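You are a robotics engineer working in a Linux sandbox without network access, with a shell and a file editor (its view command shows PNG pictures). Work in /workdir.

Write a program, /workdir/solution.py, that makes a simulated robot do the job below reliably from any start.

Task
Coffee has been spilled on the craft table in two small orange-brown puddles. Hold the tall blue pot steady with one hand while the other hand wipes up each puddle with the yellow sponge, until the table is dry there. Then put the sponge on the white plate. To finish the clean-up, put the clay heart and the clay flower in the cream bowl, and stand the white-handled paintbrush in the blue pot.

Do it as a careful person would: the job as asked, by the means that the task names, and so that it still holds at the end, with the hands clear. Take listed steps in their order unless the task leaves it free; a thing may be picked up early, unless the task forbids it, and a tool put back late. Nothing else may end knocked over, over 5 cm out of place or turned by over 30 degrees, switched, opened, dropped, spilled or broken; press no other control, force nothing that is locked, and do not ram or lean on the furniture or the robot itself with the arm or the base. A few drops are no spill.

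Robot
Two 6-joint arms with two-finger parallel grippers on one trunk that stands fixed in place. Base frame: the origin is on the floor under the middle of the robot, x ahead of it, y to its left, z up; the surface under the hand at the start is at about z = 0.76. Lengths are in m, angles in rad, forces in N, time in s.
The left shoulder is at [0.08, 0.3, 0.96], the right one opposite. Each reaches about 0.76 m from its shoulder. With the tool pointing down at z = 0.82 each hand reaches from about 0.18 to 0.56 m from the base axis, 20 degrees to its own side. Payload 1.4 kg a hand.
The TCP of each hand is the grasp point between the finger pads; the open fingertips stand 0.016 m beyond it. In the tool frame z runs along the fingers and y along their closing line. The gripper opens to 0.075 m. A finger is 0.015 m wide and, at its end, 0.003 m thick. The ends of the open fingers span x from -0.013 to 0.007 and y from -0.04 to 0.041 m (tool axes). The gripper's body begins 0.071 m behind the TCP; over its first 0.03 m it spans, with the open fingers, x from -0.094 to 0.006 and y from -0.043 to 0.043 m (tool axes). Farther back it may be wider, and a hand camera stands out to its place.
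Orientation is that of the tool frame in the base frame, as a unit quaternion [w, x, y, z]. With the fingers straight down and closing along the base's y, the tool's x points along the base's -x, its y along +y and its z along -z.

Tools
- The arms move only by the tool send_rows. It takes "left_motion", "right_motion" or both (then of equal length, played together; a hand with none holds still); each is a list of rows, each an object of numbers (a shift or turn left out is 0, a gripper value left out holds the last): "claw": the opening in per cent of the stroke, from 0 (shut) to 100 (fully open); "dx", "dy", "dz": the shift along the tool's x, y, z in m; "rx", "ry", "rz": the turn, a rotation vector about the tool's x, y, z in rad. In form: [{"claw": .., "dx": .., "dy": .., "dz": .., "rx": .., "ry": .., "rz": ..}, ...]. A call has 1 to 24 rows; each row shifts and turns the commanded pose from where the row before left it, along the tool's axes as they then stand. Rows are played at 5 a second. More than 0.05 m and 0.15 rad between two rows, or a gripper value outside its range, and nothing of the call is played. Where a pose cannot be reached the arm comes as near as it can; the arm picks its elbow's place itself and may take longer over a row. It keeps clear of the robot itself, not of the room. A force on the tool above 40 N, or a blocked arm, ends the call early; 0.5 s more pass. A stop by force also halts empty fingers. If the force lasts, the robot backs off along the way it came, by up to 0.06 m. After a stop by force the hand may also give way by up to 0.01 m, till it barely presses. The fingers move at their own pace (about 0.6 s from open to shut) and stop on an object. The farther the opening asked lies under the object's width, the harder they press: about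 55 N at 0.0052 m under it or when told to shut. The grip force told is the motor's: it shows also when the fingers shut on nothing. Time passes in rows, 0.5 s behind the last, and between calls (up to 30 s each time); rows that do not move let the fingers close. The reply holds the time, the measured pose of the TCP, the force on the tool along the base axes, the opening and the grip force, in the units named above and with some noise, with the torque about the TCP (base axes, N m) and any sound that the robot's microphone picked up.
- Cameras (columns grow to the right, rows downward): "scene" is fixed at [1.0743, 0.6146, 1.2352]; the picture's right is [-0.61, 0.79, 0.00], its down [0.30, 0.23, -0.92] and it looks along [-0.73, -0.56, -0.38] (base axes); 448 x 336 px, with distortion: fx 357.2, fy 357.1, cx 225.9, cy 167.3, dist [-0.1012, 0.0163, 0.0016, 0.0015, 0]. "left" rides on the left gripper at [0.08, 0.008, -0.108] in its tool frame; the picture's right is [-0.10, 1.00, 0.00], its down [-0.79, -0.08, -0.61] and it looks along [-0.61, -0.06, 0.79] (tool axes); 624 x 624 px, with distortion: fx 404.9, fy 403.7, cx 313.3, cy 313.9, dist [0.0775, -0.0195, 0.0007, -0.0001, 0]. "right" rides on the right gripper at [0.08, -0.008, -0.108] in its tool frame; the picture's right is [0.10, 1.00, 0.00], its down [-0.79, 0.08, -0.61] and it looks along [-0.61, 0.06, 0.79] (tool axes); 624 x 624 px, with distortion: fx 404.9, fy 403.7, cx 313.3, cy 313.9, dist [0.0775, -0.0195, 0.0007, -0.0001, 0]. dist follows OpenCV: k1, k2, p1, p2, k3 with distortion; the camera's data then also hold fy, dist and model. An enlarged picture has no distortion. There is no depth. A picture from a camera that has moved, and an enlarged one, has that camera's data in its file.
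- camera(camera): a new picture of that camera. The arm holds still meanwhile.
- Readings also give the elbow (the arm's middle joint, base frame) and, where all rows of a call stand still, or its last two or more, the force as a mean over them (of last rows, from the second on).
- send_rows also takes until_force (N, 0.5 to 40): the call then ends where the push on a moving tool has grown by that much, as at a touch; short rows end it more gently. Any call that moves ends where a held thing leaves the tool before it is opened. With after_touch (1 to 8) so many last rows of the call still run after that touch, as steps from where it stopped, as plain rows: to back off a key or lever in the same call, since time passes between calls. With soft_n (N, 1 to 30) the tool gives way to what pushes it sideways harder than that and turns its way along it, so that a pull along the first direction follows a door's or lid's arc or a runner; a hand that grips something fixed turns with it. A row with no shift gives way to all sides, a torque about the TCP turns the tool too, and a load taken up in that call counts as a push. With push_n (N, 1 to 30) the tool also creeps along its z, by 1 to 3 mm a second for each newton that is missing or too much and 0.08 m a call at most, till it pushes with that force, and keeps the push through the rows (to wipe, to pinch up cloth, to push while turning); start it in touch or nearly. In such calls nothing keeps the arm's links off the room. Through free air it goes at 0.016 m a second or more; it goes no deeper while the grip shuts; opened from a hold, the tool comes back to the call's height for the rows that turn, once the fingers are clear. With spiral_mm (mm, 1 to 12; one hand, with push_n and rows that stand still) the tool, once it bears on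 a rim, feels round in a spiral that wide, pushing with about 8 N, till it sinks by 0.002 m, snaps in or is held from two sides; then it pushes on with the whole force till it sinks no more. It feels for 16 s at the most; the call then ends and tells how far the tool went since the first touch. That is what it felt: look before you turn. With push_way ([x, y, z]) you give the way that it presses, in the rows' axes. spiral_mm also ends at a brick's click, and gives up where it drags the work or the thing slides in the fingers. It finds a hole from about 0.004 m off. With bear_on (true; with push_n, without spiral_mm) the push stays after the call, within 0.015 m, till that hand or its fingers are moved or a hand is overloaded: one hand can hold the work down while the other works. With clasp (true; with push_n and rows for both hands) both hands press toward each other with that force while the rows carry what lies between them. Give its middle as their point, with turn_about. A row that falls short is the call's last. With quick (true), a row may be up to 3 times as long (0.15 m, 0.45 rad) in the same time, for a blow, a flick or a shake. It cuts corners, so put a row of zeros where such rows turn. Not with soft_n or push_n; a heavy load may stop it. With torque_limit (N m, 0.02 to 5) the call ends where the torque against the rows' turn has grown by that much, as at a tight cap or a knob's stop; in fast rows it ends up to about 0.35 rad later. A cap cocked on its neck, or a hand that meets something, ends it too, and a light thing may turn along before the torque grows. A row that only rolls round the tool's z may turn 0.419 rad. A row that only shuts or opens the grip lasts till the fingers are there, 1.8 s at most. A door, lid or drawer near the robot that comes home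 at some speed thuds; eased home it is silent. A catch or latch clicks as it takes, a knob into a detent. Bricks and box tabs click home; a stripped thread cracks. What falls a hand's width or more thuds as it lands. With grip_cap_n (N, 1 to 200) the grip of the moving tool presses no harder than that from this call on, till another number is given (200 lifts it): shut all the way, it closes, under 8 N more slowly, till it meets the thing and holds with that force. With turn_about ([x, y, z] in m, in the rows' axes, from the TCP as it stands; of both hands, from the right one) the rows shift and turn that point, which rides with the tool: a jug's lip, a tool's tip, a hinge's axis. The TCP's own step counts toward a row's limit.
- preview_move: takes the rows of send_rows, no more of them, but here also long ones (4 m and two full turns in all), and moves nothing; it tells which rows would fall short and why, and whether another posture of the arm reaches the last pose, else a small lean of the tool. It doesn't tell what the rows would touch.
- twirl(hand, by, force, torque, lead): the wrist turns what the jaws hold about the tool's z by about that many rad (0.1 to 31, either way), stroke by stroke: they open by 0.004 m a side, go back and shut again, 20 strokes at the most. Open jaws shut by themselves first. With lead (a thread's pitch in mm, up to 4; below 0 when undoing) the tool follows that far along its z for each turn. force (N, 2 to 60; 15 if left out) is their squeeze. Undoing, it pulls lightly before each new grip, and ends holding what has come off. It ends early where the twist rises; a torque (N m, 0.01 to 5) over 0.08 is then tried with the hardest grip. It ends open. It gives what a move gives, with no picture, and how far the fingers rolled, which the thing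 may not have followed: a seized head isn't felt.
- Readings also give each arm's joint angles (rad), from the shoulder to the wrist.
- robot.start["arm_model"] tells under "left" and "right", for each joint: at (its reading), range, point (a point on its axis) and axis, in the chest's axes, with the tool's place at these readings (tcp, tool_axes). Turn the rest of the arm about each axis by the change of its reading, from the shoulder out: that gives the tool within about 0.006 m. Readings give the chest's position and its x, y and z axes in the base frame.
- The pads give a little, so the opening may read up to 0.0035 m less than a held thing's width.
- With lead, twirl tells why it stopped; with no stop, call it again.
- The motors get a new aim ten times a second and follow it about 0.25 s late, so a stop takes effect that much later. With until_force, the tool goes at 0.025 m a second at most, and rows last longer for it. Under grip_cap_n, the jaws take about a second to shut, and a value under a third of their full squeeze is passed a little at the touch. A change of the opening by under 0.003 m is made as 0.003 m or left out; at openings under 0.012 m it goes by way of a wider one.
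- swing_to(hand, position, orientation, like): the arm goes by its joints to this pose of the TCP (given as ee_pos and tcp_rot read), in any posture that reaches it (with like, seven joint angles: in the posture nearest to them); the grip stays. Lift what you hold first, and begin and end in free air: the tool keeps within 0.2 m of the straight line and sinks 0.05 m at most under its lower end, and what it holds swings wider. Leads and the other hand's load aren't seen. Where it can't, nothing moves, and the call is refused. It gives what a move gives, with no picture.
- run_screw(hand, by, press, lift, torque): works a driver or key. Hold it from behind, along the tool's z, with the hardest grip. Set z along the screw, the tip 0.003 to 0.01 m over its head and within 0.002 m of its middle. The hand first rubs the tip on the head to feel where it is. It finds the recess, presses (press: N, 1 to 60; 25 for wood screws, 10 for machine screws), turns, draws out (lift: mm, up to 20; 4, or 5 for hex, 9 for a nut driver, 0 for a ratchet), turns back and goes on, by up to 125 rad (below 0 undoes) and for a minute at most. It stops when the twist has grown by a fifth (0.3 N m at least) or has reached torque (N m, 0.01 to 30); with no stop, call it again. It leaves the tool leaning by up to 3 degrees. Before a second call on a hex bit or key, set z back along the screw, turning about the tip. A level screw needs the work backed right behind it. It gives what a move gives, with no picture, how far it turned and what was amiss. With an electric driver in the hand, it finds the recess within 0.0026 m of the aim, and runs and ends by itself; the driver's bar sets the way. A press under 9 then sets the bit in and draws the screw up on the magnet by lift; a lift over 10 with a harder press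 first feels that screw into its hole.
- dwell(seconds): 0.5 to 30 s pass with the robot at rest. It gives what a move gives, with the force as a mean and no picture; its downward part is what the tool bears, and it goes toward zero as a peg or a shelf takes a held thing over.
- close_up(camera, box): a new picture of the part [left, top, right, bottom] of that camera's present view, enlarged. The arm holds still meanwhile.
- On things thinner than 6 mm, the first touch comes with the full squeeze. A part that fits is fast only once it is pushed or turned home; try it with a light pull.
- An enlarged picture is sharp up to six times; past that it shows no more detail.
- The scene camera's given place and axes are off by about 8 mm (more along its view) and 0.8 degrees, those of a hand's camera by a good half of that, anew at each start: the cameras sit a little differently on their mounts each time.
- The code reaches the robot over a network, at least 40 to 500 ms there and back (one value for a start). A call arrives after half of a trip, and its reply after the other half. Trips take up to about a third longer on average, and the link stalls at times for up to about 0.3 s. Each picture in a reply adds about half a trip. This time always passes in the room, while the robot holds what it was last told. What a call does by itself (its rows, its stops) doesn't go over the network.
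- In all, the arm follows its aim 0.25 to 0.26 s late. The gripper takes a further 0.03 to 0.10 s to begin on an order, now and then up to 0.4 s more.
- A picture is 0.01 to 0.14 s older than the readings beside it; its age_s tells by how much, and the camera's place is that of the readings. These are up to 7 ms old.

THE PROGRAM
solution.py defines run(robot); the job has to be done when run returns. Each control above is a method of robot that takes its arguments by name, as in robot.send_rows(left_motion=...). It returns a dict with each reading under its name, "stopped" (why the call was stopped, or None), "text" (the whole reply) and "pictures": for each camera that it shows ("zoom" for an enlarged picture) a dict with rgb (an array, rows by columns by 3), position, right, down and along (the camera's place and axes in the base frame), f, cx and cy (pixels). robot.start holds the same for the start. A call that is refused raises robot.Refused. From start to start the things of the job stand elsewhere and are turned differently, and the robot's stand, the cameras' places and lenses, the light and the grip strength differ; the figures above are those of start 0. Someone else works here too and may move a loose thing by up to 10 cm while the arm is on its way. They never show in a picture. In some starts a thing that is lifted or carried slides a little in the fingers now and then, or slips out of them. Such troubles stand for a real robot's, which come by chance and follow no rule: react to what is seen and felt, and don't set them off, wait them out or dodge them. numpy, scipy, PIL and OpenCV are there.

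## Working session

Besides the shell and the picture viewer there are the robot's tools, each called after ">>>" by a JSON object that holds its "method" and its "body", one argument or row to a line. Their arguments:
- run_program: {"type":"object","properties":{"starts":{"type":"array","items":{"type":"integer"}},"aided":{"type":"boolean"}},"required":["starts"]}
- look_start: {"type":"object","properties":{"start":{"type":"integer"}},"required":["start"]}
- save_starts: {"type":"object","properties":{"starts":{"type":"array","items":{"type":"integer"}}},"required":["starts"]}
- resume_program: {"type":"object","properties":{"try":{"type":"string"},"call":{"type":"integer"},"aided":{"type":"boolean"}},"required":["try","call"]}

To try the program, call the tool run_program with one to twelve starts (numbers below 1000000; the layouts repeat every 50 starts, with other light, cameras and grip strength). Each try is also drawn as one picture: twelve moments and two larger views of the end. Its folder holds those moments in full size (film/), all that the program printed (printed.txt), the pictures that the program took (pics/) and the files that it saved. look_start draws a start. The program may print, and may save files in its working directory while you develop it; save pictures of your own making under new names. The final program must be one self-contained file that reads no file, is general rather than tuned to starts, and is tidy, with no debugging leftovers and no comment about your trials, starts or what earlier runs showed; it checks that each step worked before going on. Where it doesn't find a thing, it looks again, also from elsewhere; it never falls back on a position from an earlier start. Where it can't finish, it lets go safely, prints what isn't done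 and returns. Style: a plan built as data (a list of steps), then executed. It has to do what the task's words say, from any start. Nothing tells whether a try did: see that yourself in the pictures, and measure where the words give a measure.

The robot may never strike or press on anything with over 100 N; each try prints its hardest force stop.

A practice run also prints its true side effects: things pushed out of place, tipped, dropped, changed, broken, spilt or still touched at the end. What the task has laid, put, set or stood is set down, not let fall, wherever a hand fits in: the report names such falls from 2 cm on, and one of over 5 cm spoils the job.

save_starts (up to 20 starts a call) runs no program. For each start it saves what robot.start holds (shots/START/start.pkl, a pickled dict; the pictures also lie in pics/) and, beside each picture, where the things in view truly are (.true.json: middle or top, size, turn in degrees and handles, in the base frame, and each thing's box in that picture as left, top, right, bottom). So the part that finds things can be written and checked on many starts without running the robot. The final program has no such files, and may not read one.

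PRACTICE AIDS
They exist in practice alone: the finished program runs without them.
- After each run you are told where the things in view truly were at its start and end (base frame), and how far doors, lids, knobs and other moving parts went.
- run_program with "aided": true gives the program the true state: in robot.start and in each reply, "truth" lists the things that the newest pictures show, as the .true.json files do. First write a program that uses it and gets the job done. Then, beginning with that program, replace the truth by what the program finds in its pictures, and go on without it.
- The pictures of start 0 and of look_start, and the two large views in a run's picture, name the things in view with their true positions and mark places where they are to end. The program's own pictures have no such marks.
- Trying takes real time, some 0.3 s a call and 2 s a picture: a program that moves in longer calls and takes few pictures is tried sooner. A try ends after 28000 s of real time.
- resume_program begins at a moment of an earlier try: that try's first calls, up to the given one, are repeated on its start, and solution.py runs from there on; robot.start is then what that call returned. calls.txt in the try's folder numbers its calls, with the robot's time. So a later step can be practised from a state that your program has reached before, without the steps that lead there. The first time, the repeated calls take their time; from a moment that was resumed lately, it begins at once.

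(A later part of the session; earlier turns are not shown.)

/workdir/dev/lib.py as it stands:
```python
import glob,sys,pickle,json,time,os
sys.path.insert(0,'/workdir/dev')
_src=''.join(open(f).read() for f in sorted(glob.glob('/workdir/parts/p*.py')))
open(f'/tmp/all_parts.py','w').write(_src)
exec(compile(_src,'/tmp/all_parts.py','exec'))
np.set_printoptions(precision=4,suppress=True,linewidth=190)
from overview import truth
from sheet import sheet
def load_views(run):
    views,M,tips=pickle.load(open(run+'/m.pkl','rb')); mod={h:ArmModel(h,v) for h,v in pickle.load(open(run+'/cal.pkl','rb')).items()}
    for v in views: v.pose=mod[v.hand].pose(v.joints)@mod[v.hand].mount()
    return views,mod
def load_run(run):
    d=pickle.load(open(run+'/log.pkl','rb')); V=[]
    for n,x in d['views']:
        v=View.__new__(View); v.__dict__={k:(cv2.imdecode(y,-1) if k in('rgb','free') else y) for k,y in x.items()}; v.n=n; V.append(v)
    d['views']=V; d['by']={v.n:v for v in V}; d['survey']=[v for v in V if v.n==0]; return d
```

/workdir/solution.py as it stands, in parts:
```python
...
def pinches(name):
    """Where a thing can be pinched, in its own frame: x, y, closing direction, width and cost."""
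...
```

```bash
cd /workdir && cat parts/p1_kin.py parts/p2_view.py parts/p5_arm.py
```

```text
"""Clean up the craft table: wipe the coffee, then put away sponge, clay pieces and brush.

The program first calibrates both arms from overlapping pictures of the table.  All
later poses are 4 x 4 matrices in that corrected base frame.  The job is the list PLAN
at the end of the file; each step looks, acts, and checks its own result.
"""
from collections import Counter
from contextlib import contextmanager, suppress
from dataclasses import dataclass, replace
from functools import lru_cache
from itertools import combinations, product
from operator import itemgetter

import cv2
import numpy as np
from scipy.optimize import least_squares
from scipy.spatial import cKDTree
from scipy.spatial.distance import cdist
from scipy.spatial.transform import Rotation

# --------------------------------------------------------------------------- poses

TABLE = 0.76
SIDE = {"left": 1, "right": -1}
DEG = np.pi / 180


def turn(axis, angle):
    """Rotation about the axis 'x', 'y' or 'z'; an array of angles gives an array of poses."""
    angle = np.asarray(angle, float)
    i, j = {"x": (1, 2), "y": (2, 0), "z": (0, 1)}[axis]
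    pose = np.tile(np.eye(4), angle.shape + (1, 1))
    pose[..., i, i] = pose[..., j, j] = np.cos(angle)
    pose[..., j, i] = np.sin(angle)
    pose[..., i, j] = -np.sin(angle)
    return pose


def shift(x=0.0, y=0.0, z=0.0):
    way = np.stack(np.broadcast_arrays(x, y, z), -1)
    pose = np.tile(np.eye(4), way.shape[:-1] + (1, 1))
    pose[..., :3, 3] = way
    return pose


def make_pose(position, rotation):
    pose = shift(*position)
    pose[:3, :3] = rotation.as_matrix()
    return pose


def twist_pose(twist):
    return make_pose(twist[:3], Rotation.from_rotvec(twist[3:]))


def twist_between(a, b):
    """Shift and rotation vector that lead from pose a to pose b, in a's axes."""
    step = np.linalg.inv(a) @ b
    return np.r_[step[:3, 3], Rotation.from_matrix(step[:3, :3]).as_rotvec()]


def apply(pose, points):
    return points @ np.swapaxes(pose[..., :3, :3], -1, -2) + pose[..., None, :3, 3]


def at_height(xy, z):
    xy = np.asarray(xy, float)
    return np.concatenate([xy, np.broadcast_to(z, xy.shape[:-1])[..., None]], -1)


def heading(angle):
    return np.stack([np.cos(angle), np.sin(angle)], -1)


def norm(vectors):
    return np.linalg.norm(vectors, axis=-1)


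def wrap(angle, period=2 * np.pi):
    return (angle + period / 2) % period - period / 2


def every(*choices):
    """All combinations of the choices, as one array for each of them."""
    return np.array(list(product(*choices)), float).T


def tool_pose(position, yaw, tilt, bank=0.0, roll=0.0):
    """Fingers down and then swung forward by tilt, where forward is the heading yaw."""
    place = shift(*np.moveaxis(np.asarray(position, float), -1, 0))
    return place @ turn("z", yaw) @ turn("x", bank) @ turn("y", np.pi - tilt) @ turn("z", roll)


# ---------------------------------------------------------------------- kinematics
# Joint angles are kept with the right arm's signs for both arms.

SHOULDER = {hand: np.array([0.06, 0.3 * side, 0.96]) for hand, side in SIDE.items()}
SHOULDER_OUT, UPPER_ARM, FOREARM, WRIST_LINK = 0.02, 0.264, (0.245, 0.06), 0.074
WRIST_TO_TOOL = turn("y", np.pi / 2) @ shift(0.044, 0, 0.1663)
STRAIGHT_ELBOW = np.arctan2(FOREARM[1], FOREARM[0])
JOINT_LOW = np.array([-1.5, -1.536, STRAIGHT_ELBOW + 0.4, -1.536, 0.035, -2.059])
JOINT_HIGH = np.array([1.5, 2.059, 3.054, 1.536, 3.106, 2.059])


def link_frames(hand, q):
    """Frames at the elbow, the wrist's pitch joint, the wrist's centre and the tool."""
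    q = np.moveaxis(q, -1, 0)
    elbow = (shift(*SHOULDER[hand]) @ turn("z", q[0]) @ shift(SHOULDER_OUT)
             @ turn("y", q[1]) @ shift(z=UPPER_ARM) @ turn("y", q[2] - np.pi / 2))
    pitch = elbow @ shift(FOREARM[0], 0, FOREARM[1])
    wrist = pitch @ turn("y", q[3]) @ shift(WRIST_LINK)
    tool = wrist @ turn("z", np.pi / 2 - q[4]) @ turn("x", q[5]) @ WRIST_TO_TOOL
    return elbow, pitch, wrist, tool


def forward(hand, q):
    return link_frames(hand, q)[-1]


def inverse(hand, pose):
    """Joint angles for the pose; out of reach, the elbow comes out straight."""
    wrist = pose @ np.linalg.inv(WRIST_TO_TOOL)
    x, y, z = np.moveaxis(wrist[..., :3, 3] - SHOULDER[hand], -1, 0)
    base = np.arctan2(y, x)
    m = turn("z", -base) @ wrist
    pitch = np.arctan2(-m[..., 2, 0], m[..., 0, 0])
    out = np.hypot(x, y) - SHOULDER_OUT - WRIST_LINK * np.cos(pitch)
    up = z + WRIST_LINK * np.sin(pitch)
    fore = np.hypot(*FOREARM)
    cos = np.clip((out**2 + up**2 - UPPER_ARM**2 - fore**2) / (2 * UPPER_ARM * fore), -1, 1)
    bend = np.arccos(cos)
    shoulder = np.arctan2(out, up) - np.arctan2(fore * np.sin(bend), UPPER_ARM + fore * cos)
    elbow = bend + STRAIGHT_ELBOW
    return np.stack([base, shoulder, elbow, pitch - shoulder - elbow + np.pi / 2,
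                     np.arccos(np.clip(m[..., 1, 0], -1, 1)),
                     np.arctan2(-m[..., 1, 2], m[..., 1, 1])], -1)


def azimuth(hand, point):
    return np.arctan2(point[1] - SHOULDER[hand][1], point[0] - SHOULDER[hand][0])


def joint_room(q):
    """Angle left to the nearest joint limit."""
    return np.minimum(q - JOINT_LOW, JOINT_HIGH - q).min(-1)


class ArmModel:
    """How an arm and its camera truly stand, against what the motors read.

    The values are six joint offsets, four sags under the arm's weight, the camera's
    shift and turn on its mount, and a shift of the whole arm.
    """
    EXPECTED = np.r_[np.zeros(6), 0.019, 0.012, 0.008, 0.01, np.zeros(9)]
    SPREAD = np.r_[[0.003] * 3, [0.05] * 3, 0.005, 0.005, 0.002, 0.003,
                   [0.006] * 3, [0.007] * 3, [0.03] * 3]

    def __init__(self, hand, values=EXPECTED):
        self.hand, self.values = hand, values.copy()

    def joint_error(self, q):
        fore = q[..., 1] + q[..., 2] - np.pi / 2
        wrist = np.cos(fore + q[..., 3]) * np.sin(q[..., 4])
        elbow = 0.25 * np.cos(fore - STRAIGHT_ELBOW) + 0.085 * wrist
        loads = np.stack([0.4 * np.sin(q[..., 1]) + elbow, elbow, wrist,
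                          np.cos(q[..., 4]) * np.sin(fore + q[..., 3])], -1)
        error = np.zeros_like(q) + self.values[:6]
        error[..., 1:5] += loads * self.values[6:10]
        return error

    def pose(self, q):
        """The true tool pose at these readings."""
        return shift(*self.values[16:]) @ forward(self.hand, q + self.joint_error(q))

    def joints(self, pose):
        """The readings at which the tool truly has this pose."""
        q = inverse(self.hand, shift(*-self.values[16:]) @ pose)
        return q - self.joint_error(q)

    def mount(self):
        """The camera's pose in the tool frame."""
        side = SIDE[self.hand]
        axes = [[-0.0974 * side, 0.9952, 0.0], [-0.7873, -0.077 * side, -0.6117],
                [-0.6088, -0.0596 * side, 0.7911]]
        return make_pose(self.values[10:13] + [0.08, 0.0078 * side, -0.108],
                         Rotation.from_rotvec(self.values[13:16]) * Rotation.from_matrix(axes).inv())


# ------------------------------------------------------------------------ pictures

def blur(image, sigma):
    return cv2.GaussianBlur(np.asarray(image, np.float32), (0, 0), sigma)


def grow(mask, pixels):
    """The mask widened by so many pixels, or narrowed if the number is negative."""
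    disc = cv2.getStructuringElement(cv2.MORPH_ELLIPSE, (2 * abs(pixels) + 1,) * 2)
    return (cv2.dilate if pixels > 0 else cv2.erode)(mask.astype(np.uint8), disc) > 0


class Grid:
    """A patch of the table seen from above: rows run along x, columns along y."""

    def __init__(self, low, high, step):
        self.low, self.step = np.asarray(low, float), step
        self.xy = np.stack(np.meshgrid(*(np.arange(a, b, step) for a, b in zip(low, high)),
                                       indexing="ij"), -1)
        self.shape = self.xy.shape[:2]


class View:
    """A picture, the true pose of its camera, and the pixels that the hand leaves free."""

    def __init__(self, picture, hand=None):
        self.rgb, self.hand = np.ascontiguousarray(picture["rgb"]), hand
        self.focal = np.array([picture["f"], picture.get("fy", picture["f"])])
        self.centre = np.array([picture["cx"], picture["cy"]])
        self.dist = np.array(picture.get("dist", np.zeros(5)), float)
        axes = Rotation.from_matrix([picture["right"], picture["down"], picture["along"]]).inv()
        self.pose = make_pose(picture["position"], axes)
        self.free = np.ones(self.rgb.shape[:2], np.uint8)
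        if hand:
            self.joints = inverse(hand, self.pose @ np.linalg.inv(ArmModel(hand).mount()))

    def project(self, points):
        """Pixels of base-frame points; those far outside the lens's field go far off the picture."""
        x, y, z = np.moveaxis((points - self.pose[:3, 3]) @ self.pose[:3, :3], -1, 0)
        x, y = x / np.maximum(z, 1e-3), y / np.maximum(z, 1e-3)
        k1, k2, p1, p2, _ = self.dist
        r = np.minimum(x * x + y * y, 1.5)
        gain = 1 + k1 * r + k2 * r * r + np.clip(2 * (p1 * y + p2 * x), -0.01, 0.01)
        return np.stack([x * gain + p2 * r, y * gain + p1 * r], -1) * self.focal + self.centre

    def rays(self, pixels):
        """Directions in the camera's own axes."""
        lens = np.array([[self.focal[0], 0, self.centre[0]], [0, self.focal[1], self.centre[1]], [0, 0, 1]])
        flat = cv2.undistortPoints(np.array(pixels, float).reshape(-1, 1, 2), lens, self.dist)
        return at_height(flat[:, 0], 1.0)

    def footprint(self, points):
        """Length of a level surface at these points that one pixel covers."""
        way = self.pose[:3, 3] - points
        return (way**2).sum(-1) / np.maximum(way[..., 2], 1e-4) / self.focal[0]

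    def from_above(self, image, grid, z):
        """The image laid on the level plane z, and where that is really seen."""
        points = at_height(grid.xy, z)
        pixels = self.project(points).astype(np.float32)
        seen = cv2.remap(self.free, pixels, None, cv2.INTER_NEAREST) > 0
        steep = self.pose[2, 3] - z > 0.3 * norm(grid.xy - self.pose[:2, 3])
        flat = cv2.remap(image, pixels, None, cv2.INTER_LINEAR, borderMode=cv2.BORDER_REPLICATE)
        return flat, seen & steep & (self.footprint(points) < 0.003)


def meet_level(poses, rays, z):
    """Where rays, given in the axes of their cameras' poses, meet the level plane z."""
    way = (poses[..., :3, :3] @ rays[..., None])[..., 0]
    return poses[..., :2, 3] + way[..., :2] * ((z - poses[..., 2, 3]) / way[..., 2])[..., None]


# --------------------------------------------------------------------- calibration

OPEN_TIPS = np.array([[0.0053, -0.0385, 0.016], [0.0053, 0.0385, 0.016]])


def gripper_mask(views):
    """Pixels that stay dark and grey in all these views of one hand at one opening."""
    images = np.array([blur(view.rgb, 1) for view in views])
    dark = ((images.max(-1) < 125) & (np.ptp(images, axis=-1) < 36)).all(0)
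    _, labels = cv2.connectedComponents(grow(grow(dark, -1), 1).astype(np.uint8))
    low = labels[len(labels) * 2 // 3:]
    return np.isin(labels, 1 + np.flatnonzero(np.bincount(low.ravel())[1:] > 2000))


def fingertip_rays(view, mask):
    """Camera rays to the two open fingertips: the highest points of the gripper's mask."""
    mask = mask.copy()
    tips = []
    for _ in range(2):
        row = mask.any(1).argmax()
        first = mask[row].argmax()
        near = np.flatnonzero(mask[row:row + 2].any(0) & (abs(np.arange(mask.shape[1]) - first) < 12))
        tips.append([near.mean() if len(near) else 0, row - 0.5])
        mask[:, max(first - 110, 0):first + 110] = False
    return view.rays(sorted(tips))


def table_features(view):
    """Marks on the table in a view: their places, descriptors and camera rays."""
    grid = Grid((0.28, -0.75), (0.86, 0.75), 0.001)
    flat, seen = view.from_above(view.rgb, grid, TABLE)

    def smooth(image, sigma):
        return blur(image * seen, sigma) / (blur(seen, sigma) + 1e-4)

    light = np.log(flat[..., 1:].mean(-1) + 10)
    detail = smooth(light, 1.2) - smooth(light, 6)
    detail *= seen / np.sqrt(smooth(detail**2, 10) + 1e-4)
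    grey = np.clip(128 + 45 * detail, 0, 255).astype(np.uint8)
    sift = cv2.SIFT_create(2500, contrastThreshold=0.02, edgeThreshold=15)
    spots = sorted({(*k.pt, max(k.size, 4)) for k in sift.detect(grey, grow(seen, -7).astype(np.uint8))})
    if len(spots) < 20:
        return None
    spots, descriptors = sift.compute(grey, [cv2.KeyPoint(*spot, 0) for spot in spots])
    xy = grid.low + np.array([spot.pt[::-1] for spot in spots]) * grid.step
    return xy, descriptors, (at_height(xy, TABLE) - view.pose[:3, 3]) @ view.pose[:3, :3]


def match_views(views):
    """Marks seen in two views: both views' numbers and both rays."""
    features = [table_features(view) for view in views]
    matches = []
    for i, j in combinations([k for k, found in enumerate(features) if found], 2):
        (xy_a, desc_a, rays_a), (xy_b, desc_b, rays_b) = features[i], features[j]
        near = (norm(xy_a[:, None] - xy_b) < 0.09).astype(np.uint8)
        pairs = np.array([(m[0].queryIdx, m[0].trainIdx)
                          for m in cv2.BFMatcher().knnMatch(desc_a, desc_b, 2, mask=near)
                          if len(m) == 2 and m[0].distance < min(250, 0.72 * m[1].distance)])
        if len(pairs) < 15:
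            continue
        _, agree = cv2.findHomography(xy_a[pairs[:, 0]], xy_b[pairs[:, 1]], cv2.RANSAC, 0.003)
        if agree is not None and agree.sum() >= 15:
            pairs = pairs[agree.ravel() > 0]
            matches += [(i, j, rays_a[a], rays_b[b]) for a, b in pairs[::1 + len(pairs) // 120]]
    return [np.array(column) for column in zip(*matches)]


def fit_arms(views, matches, tips):
    """Arm models under which all views agree on the table, and the typical miss that is left."""
    first, second, rays_a, rays_b = matches
    size = len(ArmModel.SPREAD)
    joints = np.array([view.joints for view in views])
    is_left = np.array([view.hand == "left" for view in views])[:, None, None]

    def models(x):
        return {hand: ArmModel(hand, ArmModel.EXPECTED + ArmModel.SPREAD * x[k * size:(k + 1) * size])
                for k, hand in enumerate(SIDE)}

    def misses(x):
        poses = np.where(is_left, *(model.pose(joints) @ model.mount() for model in models(x).values()))
        apart = meet_level(poses[first], rays_a, TABLE) - meet_level(poses[second], rays_b, TABLE)
        height = (poses[first, 2, 3] + poses[second, 2, 3]) / 2 - TABLE
        return apart * (0.3 / height)[:, None]

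    def residuals(x, weight):
        parts = [x, (misses(x) * weight).ravel()]
        for hand, model in models(x).items():
            q = np.mean([view.joints for view in views if view.hand == hand], 0)
            parts.append((model.pose(q) - forward(hand, q))[:3, 3] / 0.005)
            if hand in tips:
                seen = meet_level(model.mount(), tips[hand], OPEN_TIPS[:, 2])
                parts.append((seen - OPEN_TIPS[:, :2]).ravel() / 0.0004)
        return np.concatenate(parts)

    x = np.zeros(2 * size)
    for scale in (0.1, 0.005, 0.002, 0.0015):
        weight = 1 / np.hypot(1, norm(misses(x)) / scale)[:, None] / 0.006
        x = least_squares(residuals, x, args=(weight,), max_nfev=6).x
    return models(x), np.median(norm(misses(x)))


# ---------------------------------------------------------------------------- arms

class Trouble(Exception):
    """A step did not go as planned, and may be tried again."""


class Blocked(Trouble):
    """An arm has not moved, because something is in its way."""


class Stuck(Exception):
    """A step cannot be done."""


class Arm:
    """One arm, moved and read in the corrected base frame."""
    LAG = np.array([0.015, 0.03, 0.03, 0.03, 0.02, 0.02])      # most that free joints trail their aim

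    def __init__(self, robot, hand):
        self.robot, self.hand, self.model = robot, hand, ArmModel(hand)
        self.read(robot.start)
        self.aim = self.joints
        self.grasp = None
        self.way_out = []           # poses that lead back from a thing into free air
        self.reserved = []

    def read(self, reply):
        w, x, y, z = reply[f"{self.hand}_tcp_rot"]
        self.joints = inverse(self.hand, make_pose(reply[f"{self.hand}_ee_pos"], Rotation.from_quat([x, y, z, w])))
        self.opening = reply[f"{self.hand}_grip_width"]
        self.squeeze = reply[f"{self.hand}_finger_force"]

    @property
    def pose(self):
        return self.model.pose(self.joints)

    @property
    def balls(self):
        """The hand and what it carries; a dish that it holds stays on the table."""
        balls, carries = hand_balls(self.hand, self.opening), self.grasp and self.grasp.name not in HOLLOWS
        return np.vstack([balls, at_height(self.grasp.load, 0.0)]) if carries else balls

    @property
    def held(self):
        """The held thing, as it would lie on the table under the hand."""
        pose = self.pose @ np.linalg.inv(self.grasp.hold)
        return Thing(self.grasp.name, pose[:2, 3], np.arctan2(pose[1, 0], pose[0, 0]))

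    @contextmanager
    def reserving(self, poses):
        """Keep the other arm out of the room that this one needs at these poses."""
        self.reserved = poses
        try:
            yield
        finally:
            self.reserved = []

    def send(self, rows, **options):
        reply = self.robot.send_rows(**{f"{self.hand}_motion": rows}, **options)
        self.read(reply)
        hitch = reply["stopped"] or "out of reach" in reply["text"] and f"the {self.hand} hand fell short"
        if hitch:
            self.aim = self.joints
        return hitch

    def drive(self, path):
        """Play a path of joint readings."""
        while len(path):
            part, path = path[:24], path[24:]
            poses = forward(self.hand, np.array([self.aim, *part]))
            self.aim = part[-1]
            hitch = self.send([dict(zip(("dx", "dy", "dz", "rx", "ry", "rz"), twist_between(a, b).tolist()))
                               for a, b in zip(poses, poses[1:])])
            if hitch:
                raise Trouble(hitch)

    def follow(self, *poses, step=0.012):
        """Lead the aim through the poses on straight lines."""
        corners = [self.model.pose(self.aim), *poses]
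        self.drive(self.model.joints(np.vstack([line(a, b, step) for a, b in zip(corners, corners[1:])])))

    def slide(self, pose, step=0.008):
        """Go straight to the pose, keeping the lead that the aim now has over the soft joints."""
        lead = np.clip(self.aim - self.joints, -self.LAG, self.LAG)
        self.drive(self.model.joints(line(self.pose, pose, step)) + lead)

    def settle(self, pose, tolerance=0.0015):
        for _ in range(3):
            if norm(twist_between(self.pose, pose)[:3]) > tolerance:
                self.slide(pose)

    def grip(self, opening, force=200):
        self.send([{"claw": float(np.clip(100 * opening / FULL_OPENING, 0, 100))}, {"dx": 0}], grip_cap_n=force)

    def open_to(self, opening):
        if abs(self.opening - opening) > 0.002:
            self.grip(opening)

    def withdraw(self):
        way, self.way_out = self.way_out, []
        if way:
            self.follow(*way, step=0.01)

    def locate(self, view):
        """Give a view its true pose, and mask what the hand and its load hide in it."""
        tool = self.model.pose(view.joints)
        view.pose = tool @ self.model.mount()
        parts = [np.array(list(product((-0.094, 0.008), (-0.075, 0.075), (-0.056, -0.09))))]
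        parts += [np.array([(x, side * y, z) for z, edge, thick in FINGER_SLICES + ((0.016, -0.008, 0.003),)
                            for x in (edge, 0.0065) for y in (self.opening / 2, self.opening / 2 + thick)])
                  for side in (-1, 1)]
        if self.grasp:
            parts.append(1.15 * self.grasp.load)
        hidden = np.zeros_like(view.free)
        for part in parts:
            pixels = np.clip(view.project(apply(tool, part)), -9000, 9000).astype(np.int32)
            cv2.fillConvexPoly(hidden, cv2.convexHull(pixels), 1)
        view.free = (~grow(hidden, round(0.008 * view.focal[0]))).astype(np.uint8)
        return view

    def picture(self):
        return View(self.robot.camera(camera=self.hand)["pictures"][self.hand], self.hand)
```

```bash
cd /workdir && cat dev/ed.py dev/t_slip.py && export OMP_NUM_THREADS=1 && python - <<'E'
import solution as S, numpy as np
for n in ("flower","heart"):
    print(n)
    for p in S.pinches(n): print(np.round([p[0]*1e3,p[1]*1e3,p[2]/S.DEG,p[3]*1e3,p[4]],2))
E
python dev/t_slip.py flower | tail -70
```

```text
import glob
def F(n): return glob.glob(f'/workdir/parts/p{n}_*.py')[0]
def sub(n,a,b):
    s=open(F(n)).read(); assert a in s,(n,a); open(F(n),'w').write(s.replace(a,b))
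def span(n,a,b,new):
    "replace from the start of a up to (not including) b; b=None: to the end"
    s=open(F(n)).read(); i=s.index(a); j=s.index(b,i+1) if b else len(s); open(F(n),'w').write(s[:i]+new+s[j:])
from lib import *
import re
name=sys.argv[1]; N=dict(flower='clay flower',heart='clay heart',brush='flat paintbrush',sponge='sponge')[name]
for run in sorted(glob.glob('runs/0[12]*')):
    if not os.path.exists(run+'/trace.txt') or run<'runs/'+(sys.argv[2:] or ['014'])[0]: continue
    T=open(run+'/trace.txt').read(); d=None
    for m in re.finditer(r'grasp %s (\w+) w(\d+) tilt(\S+) c\S+ \[\s*(\S+)\s+(\S+?)\s*\]\n(?:\[.*see.*\n|.*TRUTH.*\n)*\[(\d+)\]    held w(\S+) F(\S+)\n((?:.*\n){1,3})'%name,T):
        d=d or pickle.load(open(run+'/log.pkl','rb')); n=int(m[6]); h=m[1]
        class R: start=d['log'][n-1][2]
        a=Arm(R,h); a.model=ArmModel(h,d['cal'][h]); t=next((t for t in R.start.get('truth') or [] if t['name']==N),None)
        G=min(grasps(name),key=lambda g:abs(np.degrees(np.arcsin(-g.hold[2,0]))-float(m[3]))+1e3*norm(g.hold[:2,3]-[float(m[4]),float(m[5])]))
        rel=''
        if t and 'yaw' in t:
            P=np.linalg.inv(shift(*t['centre'][:2],TABLE)@turn('z',t['yaw']*DEG))@a.pose; e=(P-G.hold)[:3,3]; y=G.hold[:3,1]; f=np.cross(y,[0,0,1])
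            rel=f'fwd {e@f*1e3:4.0f} side {e@y*1e3:4.0f} up {e[2]*1e3:4.1f} bank {np.degrees(P[2,1]):4.1f}'
        nx=d['log'][n][2]
        t0=next((t for t in d['log'][n-4][2].get('truth') or [] if t['name']==N),None)
        if t and t0: rel+=f" moved {(np.array(t['centre'])-t0['centre'])@a.pose[:3,1]*1e3:3.0f} {t.get('yaw',0)-t0.get('yaw',0):3.0f}"
        print(run[5:].ljust(13),h[0],'w',m[2],'ang',f'{np.degrees(np.arctan2(G.hold[1,1],G.hold[0,1])):4.0f}','t',m[3].rjust(3),'held',m[7],m[8],rel,'after',nx[h+'_grip_width'],nx[h+'_finger_force'],'SLIP' if 'left the tool' in m[9] or 'come up' in m[9] else '')
flower
[  0.63 -33.     0.    48.25   1.53]
[  0.91 -32.04   5.    48.11   1.61]
[-9.62 22.67 10.   50.86  1.22]
[-9.32 21.32 15.   51.21  1.05]
[-9.87 23.01 20.   51.35  1.08]
[-10.36  23.85  25.    51.47   1.23]
[-10.6   23.9   30.    51.2    1.65]
[ 22.07 -13.78  60.    51.47   2.05]
[ 21.42 -13.23  65.    52.14   1.45]
[ 20.85 -12.89  70.    52.35   1.11]
[ 21.37 -12.96  75.    52.54   1.15]
[ 22.08 -12.97  80.    52.51   1.61]
[ 16.18  15.98 120.    56.89   1.72]
[ 14.9   15.33 125.    57.26   1.21]
[ 15.35  15.93 130.    57.43   1.1 ]
[ 15.06  16.06 135.    57.28   1.52]
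[ 14.85  16.26 140.    56.68   2.  ]
[ -6.3  -20.61 150.    64.64   1.87]
[ -6.05 -20.35 155.    64.79   1.4 ]
[ -5.53 -19.27 160.    64.8    1.4 ]
[ -5.57 -19.21 165.    64.46   1.91]
heart
[ 0.   11.    0.   56.5   0.94]
[4.000e-02 1.105e+01 5.000e+00 5.655e+01 1.030e+00]
[-0.12 12.16 10.   56.21  1.11]
[-0.3  12.34 15.   55.79  1.4 ]
[ 2.28  6.15 20.   54.23  1.33]
[ 3.71  5.04 25.   52.74  1.35]
[ 5.09  4.09 30.   51.35  1.27]
[ 6.37  3.24 35.   50.32  1.13]
[ 7.62  2.48 40.   49.8   1.13]
[ 5.82  4.4  45.   49.9   1.07]
[ 6.5   3.08 50.   50.84  1.23]
[ 7.27  1.67 55.   51.92  1.24]
[ 8.21  0.22 60.   53.47  1.24]
[11.42 -1.54 65.   53.98  1.62]
[ 9.33 -0.67 70.   54.    1.61]
[ 7.22 -0.09 75.   53.79  1.64]
[ 5.09  0.09 80.   53.15  2.08]
[-5.090e+00  9.000e-02  1.000e+02  5.315e+01  2.080e+00]
[ -6.26   0.17 105.    53.79   1.64]
[ -8.4   -0.32 110.    54.     1.61]
[-10.51  -1.12 115.    53.98   1.62]
[-12.51  -2.32 120.    53.52   1.74]
[ -6.53   2.35 125.    51.66   1.28]
[ -5.78   3.78 130.    50.69   1.25]
[ -5.82   4.4  135.    49.9    1.07]
[ -6.95   3.22 140.    49.87   1.14]
[ -5.76   4.04 145.    50.4    1.17]
[ -5.09   4.09 150.    51.35   1.27]
[ -3.16   5.89 155.    53.02   1.26]
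[ -2.28   6.15 160.    54.23   1.33]
[  0.3   12.34 165.    55.79   1.4 ]
[1.200e-01 1.216e+01 1.700e+02 5.621e+01 1.110e+00]
[-4.000e-02  1.105e+01  1.750e+02  5.655e+01  1.030e+00]
014_start50   r w 51 ang -165 t  30 held 53.1 41.7 fwd   -0 side   -4 up -2.7 bank -0.3 moved  -1  -1 after 0.0531 40.9 
014_start52   r w 65 ang  -25 t  30 held 65.0 41.4 fwd   -3 side    3 up -1.8 bank  0.0 moved   0   1 after 0.065 41.3 
014_start54   r w 52 ang -110 t  30 held 53.3 40.0 fwd    0 side   -5 up -1.3 bank -0.1 moved  -1 -359 after 0.0533 39.9 
014_start63   r w 48 ang  180 t  45 held 45.1 50.1 fwd    1 side    1 up -0.4 bank  0.0 moved   4  -5 after 0.0451 49.4 
014_start66   r w 57 ang  -55 t  35 held 58.7 41.5 fwd   -8 side   -2 up -2.4 bank  0.2 moved  -0   0 after 0.0587 41.6 
014_start68   r w 51 ang   25 t  30 held 53.1 49.4 fwd   -7 side    1 up -2.4 bank -0.2 moved  -1   1 after 0.0531 50.1 
014_start78   r w 57 ang  -55 t  25 held 58.8 41.4 fwd    1 side   -1 up  0.4 bank  0.1 moved   1  -1 after 0.0024 0.0 SLIP
014_start78   r w 65 ang  -25 t  30 held 64.9 42.5 fwd    0 side    2 up  0.2 bank  0.5 moved  -1   0 after 0.0649 42.1 
014_start80   r w 57 ang  -50 t  25 held 58.9 43.0 fwd   -1 side   -0 up -0.5 bank  0.1 moved   1  -1 after 0.0589 43.2 
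014_start88   r w 57 ang  125 t  40 held 58.8 40.6 fwd   -2 side    5 up -3.5 bank  0.1 moved   1  -3 after 0.0588 40.4 
015_start10   r w 51 ang   15 t  30 held 53.0 43.5 fwd   -2 side    2 up -0.8 bank -0.1 moved   1   0 after 0.053 43.6 
015_start11   r w 51 ang   15 t  25 held 53.1 41.5 fwd   -3 side    1 up -2.0 bank  0.5 moved   2  -2 after 0.0531 40.1 
015_start12   r w 51 ang -160 t  40 held 53.1 44.1 fwd    4 side   -2 up -1.7 bank  0.1 moved   1   1 after 0.0531 44.8 
015_start14   r w 53 ang -105 t  30 held 53.3 41.4 fwd    1 side   -5 up  0.1 bank -0.1 moved  -1   0 after 0.0533 41.8 
015_start15   r w 57 ang  125 t  40 held 58.6 49.9 fwd   -1 side    0 up  1.2 bank  0.1 moved   1   1 after 0.0586 49.7 
015_start54   r w 52 ang -110 t  30 held 53.3 40.1 fwd   -1 side   -6 up -1.2 bank -0.1 moved  -0   0 after 0.0533 40.1 
015_start57   r w 51 ang   25 t  40 held 53.2 42.8 fwd   -4 side    0 up -2.1 bank -0.3 moved  -2   2 after 0.0532 43.0 
015_start58   r w 52 ang -110 t  40 held 53.4 41.3 fwd   -2 side   -1 up -1.3 bank  0.4 moved   2  -3 after 0.0534 41.1 
015_start66   r w 57 ang  -50 t  35 held 58.9 41.1 fwd   -5 side    0 up -3.1 bank  0.3 moved   1  -1 after 0.0589 41.2 
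015_start78   r w 57 ang  -50 t  25 held 58.8 42.1 fwd    1 side    1 up -0.2 bank  0.3 moved   0   1 after 0.0588 42.1 
015_start81   r w 65 ang  -30 t  45 held 64.0 43.7 fwd   -3 side   -1 up -0.9 bank  0.1 moved   1   2 after 0.064 43.7 
015_start9    r w 51 ang   15 t  25 held 53.0 40.3 fwd   -4 side   -1 up -1.9 bank  0.5 moved   2  -2 after 0.053 40.3 
019_start17   r w 57 ang  -50 t  25 held 59.0 41.0 fwd   -0 side    1 up  1.4 bank -0.1 moved  -1   1 after 0.059 40.6 
019_start19   r w 52 ang -110 t  35 held 53.3 42.6 fwd   -2 side   -2 up -1.2 bank  0.7 moved   2  -3 after 0.0533 42.8 
019_start20   r w 51 ang -165 t  25 held 53.2 42.2 fwd    0 side   -1 up -0.5 bank -0.2 moved  -0  -1 after 0.0532 41.8 
019_start21   r w 51 ang -165 t  40 held 52.7 40.6 fwd    4 side   -4 up  0.1 bank  0.2 moved   0   1 after 0.0527 39.9 
019_start23   r w 51 ang   15 t  30 held 53.0 50.0 fwd   -5 side    2 up -1.9 bank  0.2 moved   0   1 after 0.053 50.2 
019_start25   r w 57 ang  -55 t  40 held 59.0 41.5 fwd    0 side    0 up  1.2 bank  0.2 moved  -1   0 after 0.059 41.5 
019_start27   r w 51 ang   15 t  25 held 52.9 41.1 fwd   -1 side   -4 up  0.4 bank -0.1 moved  -1   1 after 0.0529 41.0 
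019_start29   r w 52 ang   70 t  40 held 53.2 39.9 fwd    1 side    2 up  0.0 bank  0.1 moved   0   0 after 0.0532 39.4 
019_start33   r w 57 ang  -55 t  45 held 58.7 41.5 fwd   -6 side    1 up -0.4 bank -0.0 moved  -2   1 after 0.0587 40.7 
019_start37   r w 51 ang -165 t  40 held 53.0 40.6 fwd   -2 side   -3 up -2.0 bank -0.0 moved  -0   0 after 0.053 40.7 
019_start39   r w 57 ang  125 t  30 held 58.7 41.4 fwd    1 side    4 up -0.1 bank  0.0 moved  -1  -1 after 0.0587 41.5 
019_start57   r w 51 ang   25 t  40 held 53.2 42.1 fwd   -1 side   -1 up -1.1 bank -0.2 moved  -1   0 after 0.0532 42.4 
020_start107  r w 51 ang   20 t  40 held 53.1 44.1 fwd   -2 side   -2 up  0.5 bank  0.3 moved   0   0 after 0.0531 43.8 
020_start107  r w 51 ang -150 t  30 held 44.1 40.0 fwd  -48 side   14 up -0.5 bank  0.1 moved   0   5 after 0.0441 39.8 
020_start24   r w 51 ang -165 t  45 held 53.0 41.4 fwd    3 side    1 up -0.8 bank -0.1 moved  -0   0 after 0.053 41.2 
020_start32   r w 52 ang   65 t  30 held 51.9 49.8 fwd    1 side    1 up -1.9 bank -0.2 moved   4 -14 after 0.0519 49.4 
020_start35   r w 53 ang   75 t  45 held 53.0 40.0 fwd    1 side   -3 up -0.0 bank  0.1 moved  -1  -3 after 0.053 40.5 
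020_start36   r w 57 ang  -50 t  35 held 58.7 44.3 fwd   -4 side   -0 up -1.1 bank -0.2 moved  -0   1 after 0.0 0.1 SLIP
020_start36   r w 57 ang  -55 t  30 held 59.0 40.7 fwd   -5 side   -0 up -2.0 bank  0.2 moved   1  -1 after 0.059 41.5 
020_start51   r w 52 ang -110 t  20 held 53.6 39.7 fwd   -3 side   -3 up -2.4 bank -0.1 moved   1  -1 after 0.0536 39.8 
020_start53   r w 57 ang  -50 t  40 held 58.8 50.2 fwd   -1 side   -2 up  0.6 bank -0.1 moved  -3   3 after 0.0 35.3 SLIP
020_start53   r w 57 ang  -50 t  40 held 58.8 50.0 fwd   -2 side   -2 up  0.6 bank -0.4 moved  -1   1 after 0.06 0.1 SLIP
020_start56   r w 57 ang  -50 t  30 held 58.8 39.9 fwd    1 side   -1 up  0.5 bank  0.3 moved   1   0 after 0.0 21.4 SLIP
020_start56   r w 51 ang   20 t  25 held 53.3 40.9 fwd    2 side    1 up  1.1 bank  0.5 moved   1  -1 after 0.0533 41.2 
020_start59   r w 51 ang   20 t  25 held 53.2 38.7 fwd   -5 side    0 up -1.0 bank  0.1 moved   1  -1 after 0.0532 39.4 
020_start76   r w 52 ang -110 t  20 held 53.2 42.6 fwd   -3 side   -5 up  0.9 bank  0.1 moved   1  -1 after 0.0532 42.8 
020_start79   r w 52 ang   70 t  40 held 53.4 40.2 fwd    3 side    3 up  1.7 bank -0.1 moved   0  -2 after 0.0534 40.0 
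020_start89   r w 57 ang  125 t  30 held 58.7 40.9 fwd    1 side    3 up -1.2 bank -0.0 moved  -0  -1 after 0.0587 41.0 
```

```bash
cd /workdir && export OMP_NUM_THREADS=1 && python dev/t_slip.py heart | awk '{print $1,$2,$4,$6,$8,$10,$(NF-2),$(NF-1),$NF}' | column -c 200; grep -l "left the tool" runs/0[12]*/printed.txt | while read f; do echo $f $(grep "left the tool\|slipped\|come up" $f | cut -c1-40 | tr '\n' '|'); done | tail -40
```

```text
runs/010_start26/printed.txt #8 16.7 r n=8 [0.5717, -0.1195, 0.8192|stopped in row 4 (right hand): the held | #22 50.4 r n=9 [0.5815, -0.12, 0.8239]|stopped in row 4 (right hand): the held | #32 77.4 r n=2 [0.5916, -0.1173, 0.824|
runs/013_start16/printed.txt hold the pot steady: stopped in row 2 (l|hold the pot steady: stopped in row 2 (l|hold the pot steady: stopped in row 2 (l|
runs/013_start5/printed.txt put the clay flower in the bowl: stopped|
runs/014_start54/printed.txt take the sponge: stopped in row 4 (left |wipe the puddles dry: stopped in row 5 (|wipe the puddles dry: stopped in row 5 (|wipe the puddles dry: stopped in row 5 (|wipe the puddles dry: stopped in row 16 |wipe the puddles dry: stopped in row 3 (|wipe the puddles dry: stopped in row 5 (|wipe the puddles dry: stopped in row 16 |wipe the puddles dry: stopped in row 3 (|put down what is held: stopped in row 1 |put down what is held: stopped in row 3 |
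runs/014_start68/printed.txt put the clay heart in the bowl: stopped |
runs/014_start78/printed.txt put the clay flower in the bowl: stopped|stand the paintbrush in the pot: the bru|
runs/014_start88/printed.txt take the sponge: stopped in row 5 (left |hold the pot steady: stopped in row 3 (l|
runs/015_start78/printed.txt put the clay heart in the bowl: stopped |
runs/020_start107/printed.txt put the clay flower in the bowl: stopped|
runs/020_start36/printed.txt put the clay heart in the bowl: stopped |put the clay flower in the bowl: stopped|
runs/020_start53/printed.txt put the clay flower in the bowl: stopped|put the clay flower in the bowl: the flo|put the clay flower in the bowl: stopped|
runs/020_start56/printed.txt put the clay flower in the bowl: stopped|bash: column: command not found
```

```bash
cd /workdir && export OMP_NUM_THREADS=1 && python dev/t_slip.py heart | awk '{print $1,$2,$4,$6,$8,$10,$(NF-2),$(NF-1),$NF}' | paste - - ; for r in 014_start68 015_start78 020_start36 020_start107; do echo == $r; grep -n -B7 -A1 "left the tool" runs/$r/trace.txt | cut -c1-190 | head -24; done
```

```text
014_start50 r 51 -130 25 52.5 after 0.0525 26.2	014_start52 r 53 -120 25 54.4 after 0.0544 29.1
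014_start54 r 53 -80 30 53.0 after 0.053 28.4	014_start63 r 53 -100 40 53.2 after 0.0532 28.8
014_start66 r 56 180 35 56.0 after 0.056 26.4	014_start68 r 52 125 30 52.6 0.0175 0.4 SLIP
014_start68 r 52 125 30 52.6 after 0.0526 26.0	014_start78 r 52 -55 25 53.0 after 0.0527 31.0
014_start80 r 56 0 25 56.2 after 0.0562 30.1	014_start81 r 54 -105 40 54.0 after 0.054 27.4
014_start88 r 53 -120 40 54.2 after 0.0542 28.4	015_start10 r 54 -70 30 54.2 after 0.0542 26.9
015_start11 r 50 -145 25 49.8 after 0.0498 28.6	015_start12 r 56 0 30 56.0 after 0.056 30.2
015_start14 r 56 0 30 56.1 after 0.0561 26.6	015_start15 r 53 -120 40 54.3 after 0.0543 28.9
015_start54 r 50 -140 45 50.2 after 0.0499 27.5	015_start57 r 50 -145 25 49.9 after 0.0499 27.4
015_start58 r 50 135 40 50.3 after 0.0503 30.6	015_start66 r 56 180 30 56.0 after 0.056 25.8
015_start78 r 52 -55 30 51.7 0.0269 0.1 SLIP	015_start78 r 50 -145 40 50.7 after 0.0507 26.1
015_start81 r 50 -45 45 48.6 after 0.0486 28.3	017_start9 r 57 0 25 55.7 after 0.0557 26.9
019_start17 r 53 -120 40 54.2 after 0.0542 30.8	019_start19 r 50 -140 45 50.0 after 0.0496 25.7
019_start20 r 53 -120 20 54.2 after 0.0542 31.6	019_start21 r 53 -100 35 53.0 after 0.053 25.8
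019_start23 r 53 -120 30 54.2 after 0.0542 29.2	019_start25 r 53 -120 35 54.0 after 0.054 28.3
019_start27 r 54 -105 25 54.4 after 0.0544 30.2	019_start29 r 54 -110 40 54.6 after 0.0546 28.0
019_start33 r 50 -45 45 49.1 after 0.0491 29.8	019_start37 r 54 -105 35 54.2 after 0.0542 30.5
019_start39 r 50 140 30 49.9 after 0.0499 30.4	019_start57 r 50 -135 25 50.8 after 0.0508 27.4
020_start107 r 50 -135 25 51.0 after 0.051 27.6	020_start24 r 54 -110 40 54.5 after 0.0545 31.3
020_start32 r 54 -75 25 53.7 after 0.0537 28.6	020_start35 r 53 -120 35 54.4 after 0.0544 28.0
020_start36 r 51 -150 35 50.0 after 0.05 28.5	020_start51 r 51 -130 30 52.5 after 0.0525 27.6
020_start53 r 52 -125 20 53.8 after 0.0538 28.6	020_start56 r 53 -120 40 54.2 after 0.0542 30.8
020_start59 r 50 -45 25 49.8 after 0.0498 28.5	020_start76 r 56 0 20 55.8 after 0.0558 27.7
020_start79 r 54 -110 40 54.5 after 0.0545 28.6	020_start89 r 56 180 45 56.1 after 0.0561 30.7
== 014_start68
43-[97]    see sponge(0.531,0.422,136) s1.00 v0.99
44-[97] STEP put the clay heart in the bowl
45-[98] grasp heart right w52 tilt30 c1.4 [-0.011 -0.001]
46-[101]    see heart(0.587,-0.186,8) s0.95 v1.00
47-[104]    see heart(0.586,-0.187,8) s0.89 v1.00
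48-[107]    held w52.6 F28.1
49-[108]    inhand heart [10. -0. 39.] tilt 0 1 w 0.0175 at [ 0.583 -0.187  0.766]
50:put the clay heart in the bowl: stopped in row 7 (right hand): the held thing left the tool; the commanded pose is now the measured one
51-[111]    see heart(0.579,-0.187,5) s0.99 v1.00
== 015_start78
46-[101] grasp heart right w52 tilt30 c1.4 [-0.002  0.006]
47-[105]    see heart(0.597,-0.322,-151) s0.57 v0.52
48-[105]    see heart(0.704,-0.353,-104) s0.49 v0.96
49-[108]    see heart(0.584,-0.336,-171) s0.00 v0.00
50-[108]    see heart(0.687,-0.227,6) s0.49 v0.93
51-[111]    held w51.7 F26.3
52-[112]    inhand heart [-9. -5. 72.] tilt 0 2 w 0.0269 at [ 0.602 -0.311  0.766]
53:put the clay heart in the bowl: stopped in row 10 (right hand): the held thing left the tool; the commanded pose is now the measured one
54-[115]    see heart(0.601,-0.313,-157) s1.00 v1.00
== 020_start36
51-[107]    see bowl(0.527,-0.405,0) s0.91 v0.66
52-[109]    see bowl(0.529,-0.404,0) s0.84 v0.64
53-[111]    see bowl(0.526,-0.403,0) s0.98 v0.61
54-[112]      slide miss [0.9 0.8 9.7]
55-[113]    inhand heart [1. 9. 5.] tilt 10 8 w 0.049 at [ 0.533 -0.397  0.778]
56-[113]      slide miss [-0.5  0.8  9.5]
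57-[114]    inhand heart [18. 13. 14.] tilt 0 8 w 0.0205 at [ 0.527 -0.391  0.774]
58:put the clay heart in the bowl: stopped in row 3 (right hand): the held thing left the tool; the commanded pose is now the measured one
59-[118]    see heart(0.726,-0.481,-138) s0.53 v1.00
--
72-[140] STEP put down what is held
73-[140] STEP put the clay flower in the bowl
74-[144] grasp flower right w57 tilt35 c1.3 [0.02 0.02]
75-[147]    see flower(0.604,-0.087,-159) s0.71 v1.00
76-[152]    see flower(0.604,-0.089,-159) s0.64 v0.99
77-[157]    held w58.7 F44.3
78-[158]    inhand flower [13.  1. 40.] tilt 0 1 w 0.0 at [ 0.597 -0.086  0.777]
79:put the clay flower in the bowl: stopped in row 7 (right hand): the held thing left the tool; the commanded pose is now the measured one
80-[161]    see flower(0.594,-0.090,-158) s0.84 v1.00
== 020_start107
58-[125] grasp flower right w51 tilt40 c1.3 [-0.012  0.029]
59-[129]    see flower(0.626,-0.038,55) s0.62 v1.00
60-[132]    see flower(0.627,-0.037,54) s0.55 v0.99
61-[135]    held w53.1 F44.1
62-[136]    inhand flower [-1. -2.  5.] tilt 2 2 w 0.0531 at [ 0.592 -0.032  0.844]
63-[137]    inhand flower [124. -41.  40.] tilt 0 1 w 0.0171 at [ 0.51  -0.052  0.777]
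64-[137]    TRUTH moved brush [ 0.532 -0.142  0.764] [ 0.52  -0.15   0.764] 134.0 0
65:put the clay flower in the bowl: stopped in row 4 (right hand): the held thing left the tool; the commanded pose is now the measured one
66-[140]    see flower(0.523,-0.052,-44) s0.64 v0.86
```

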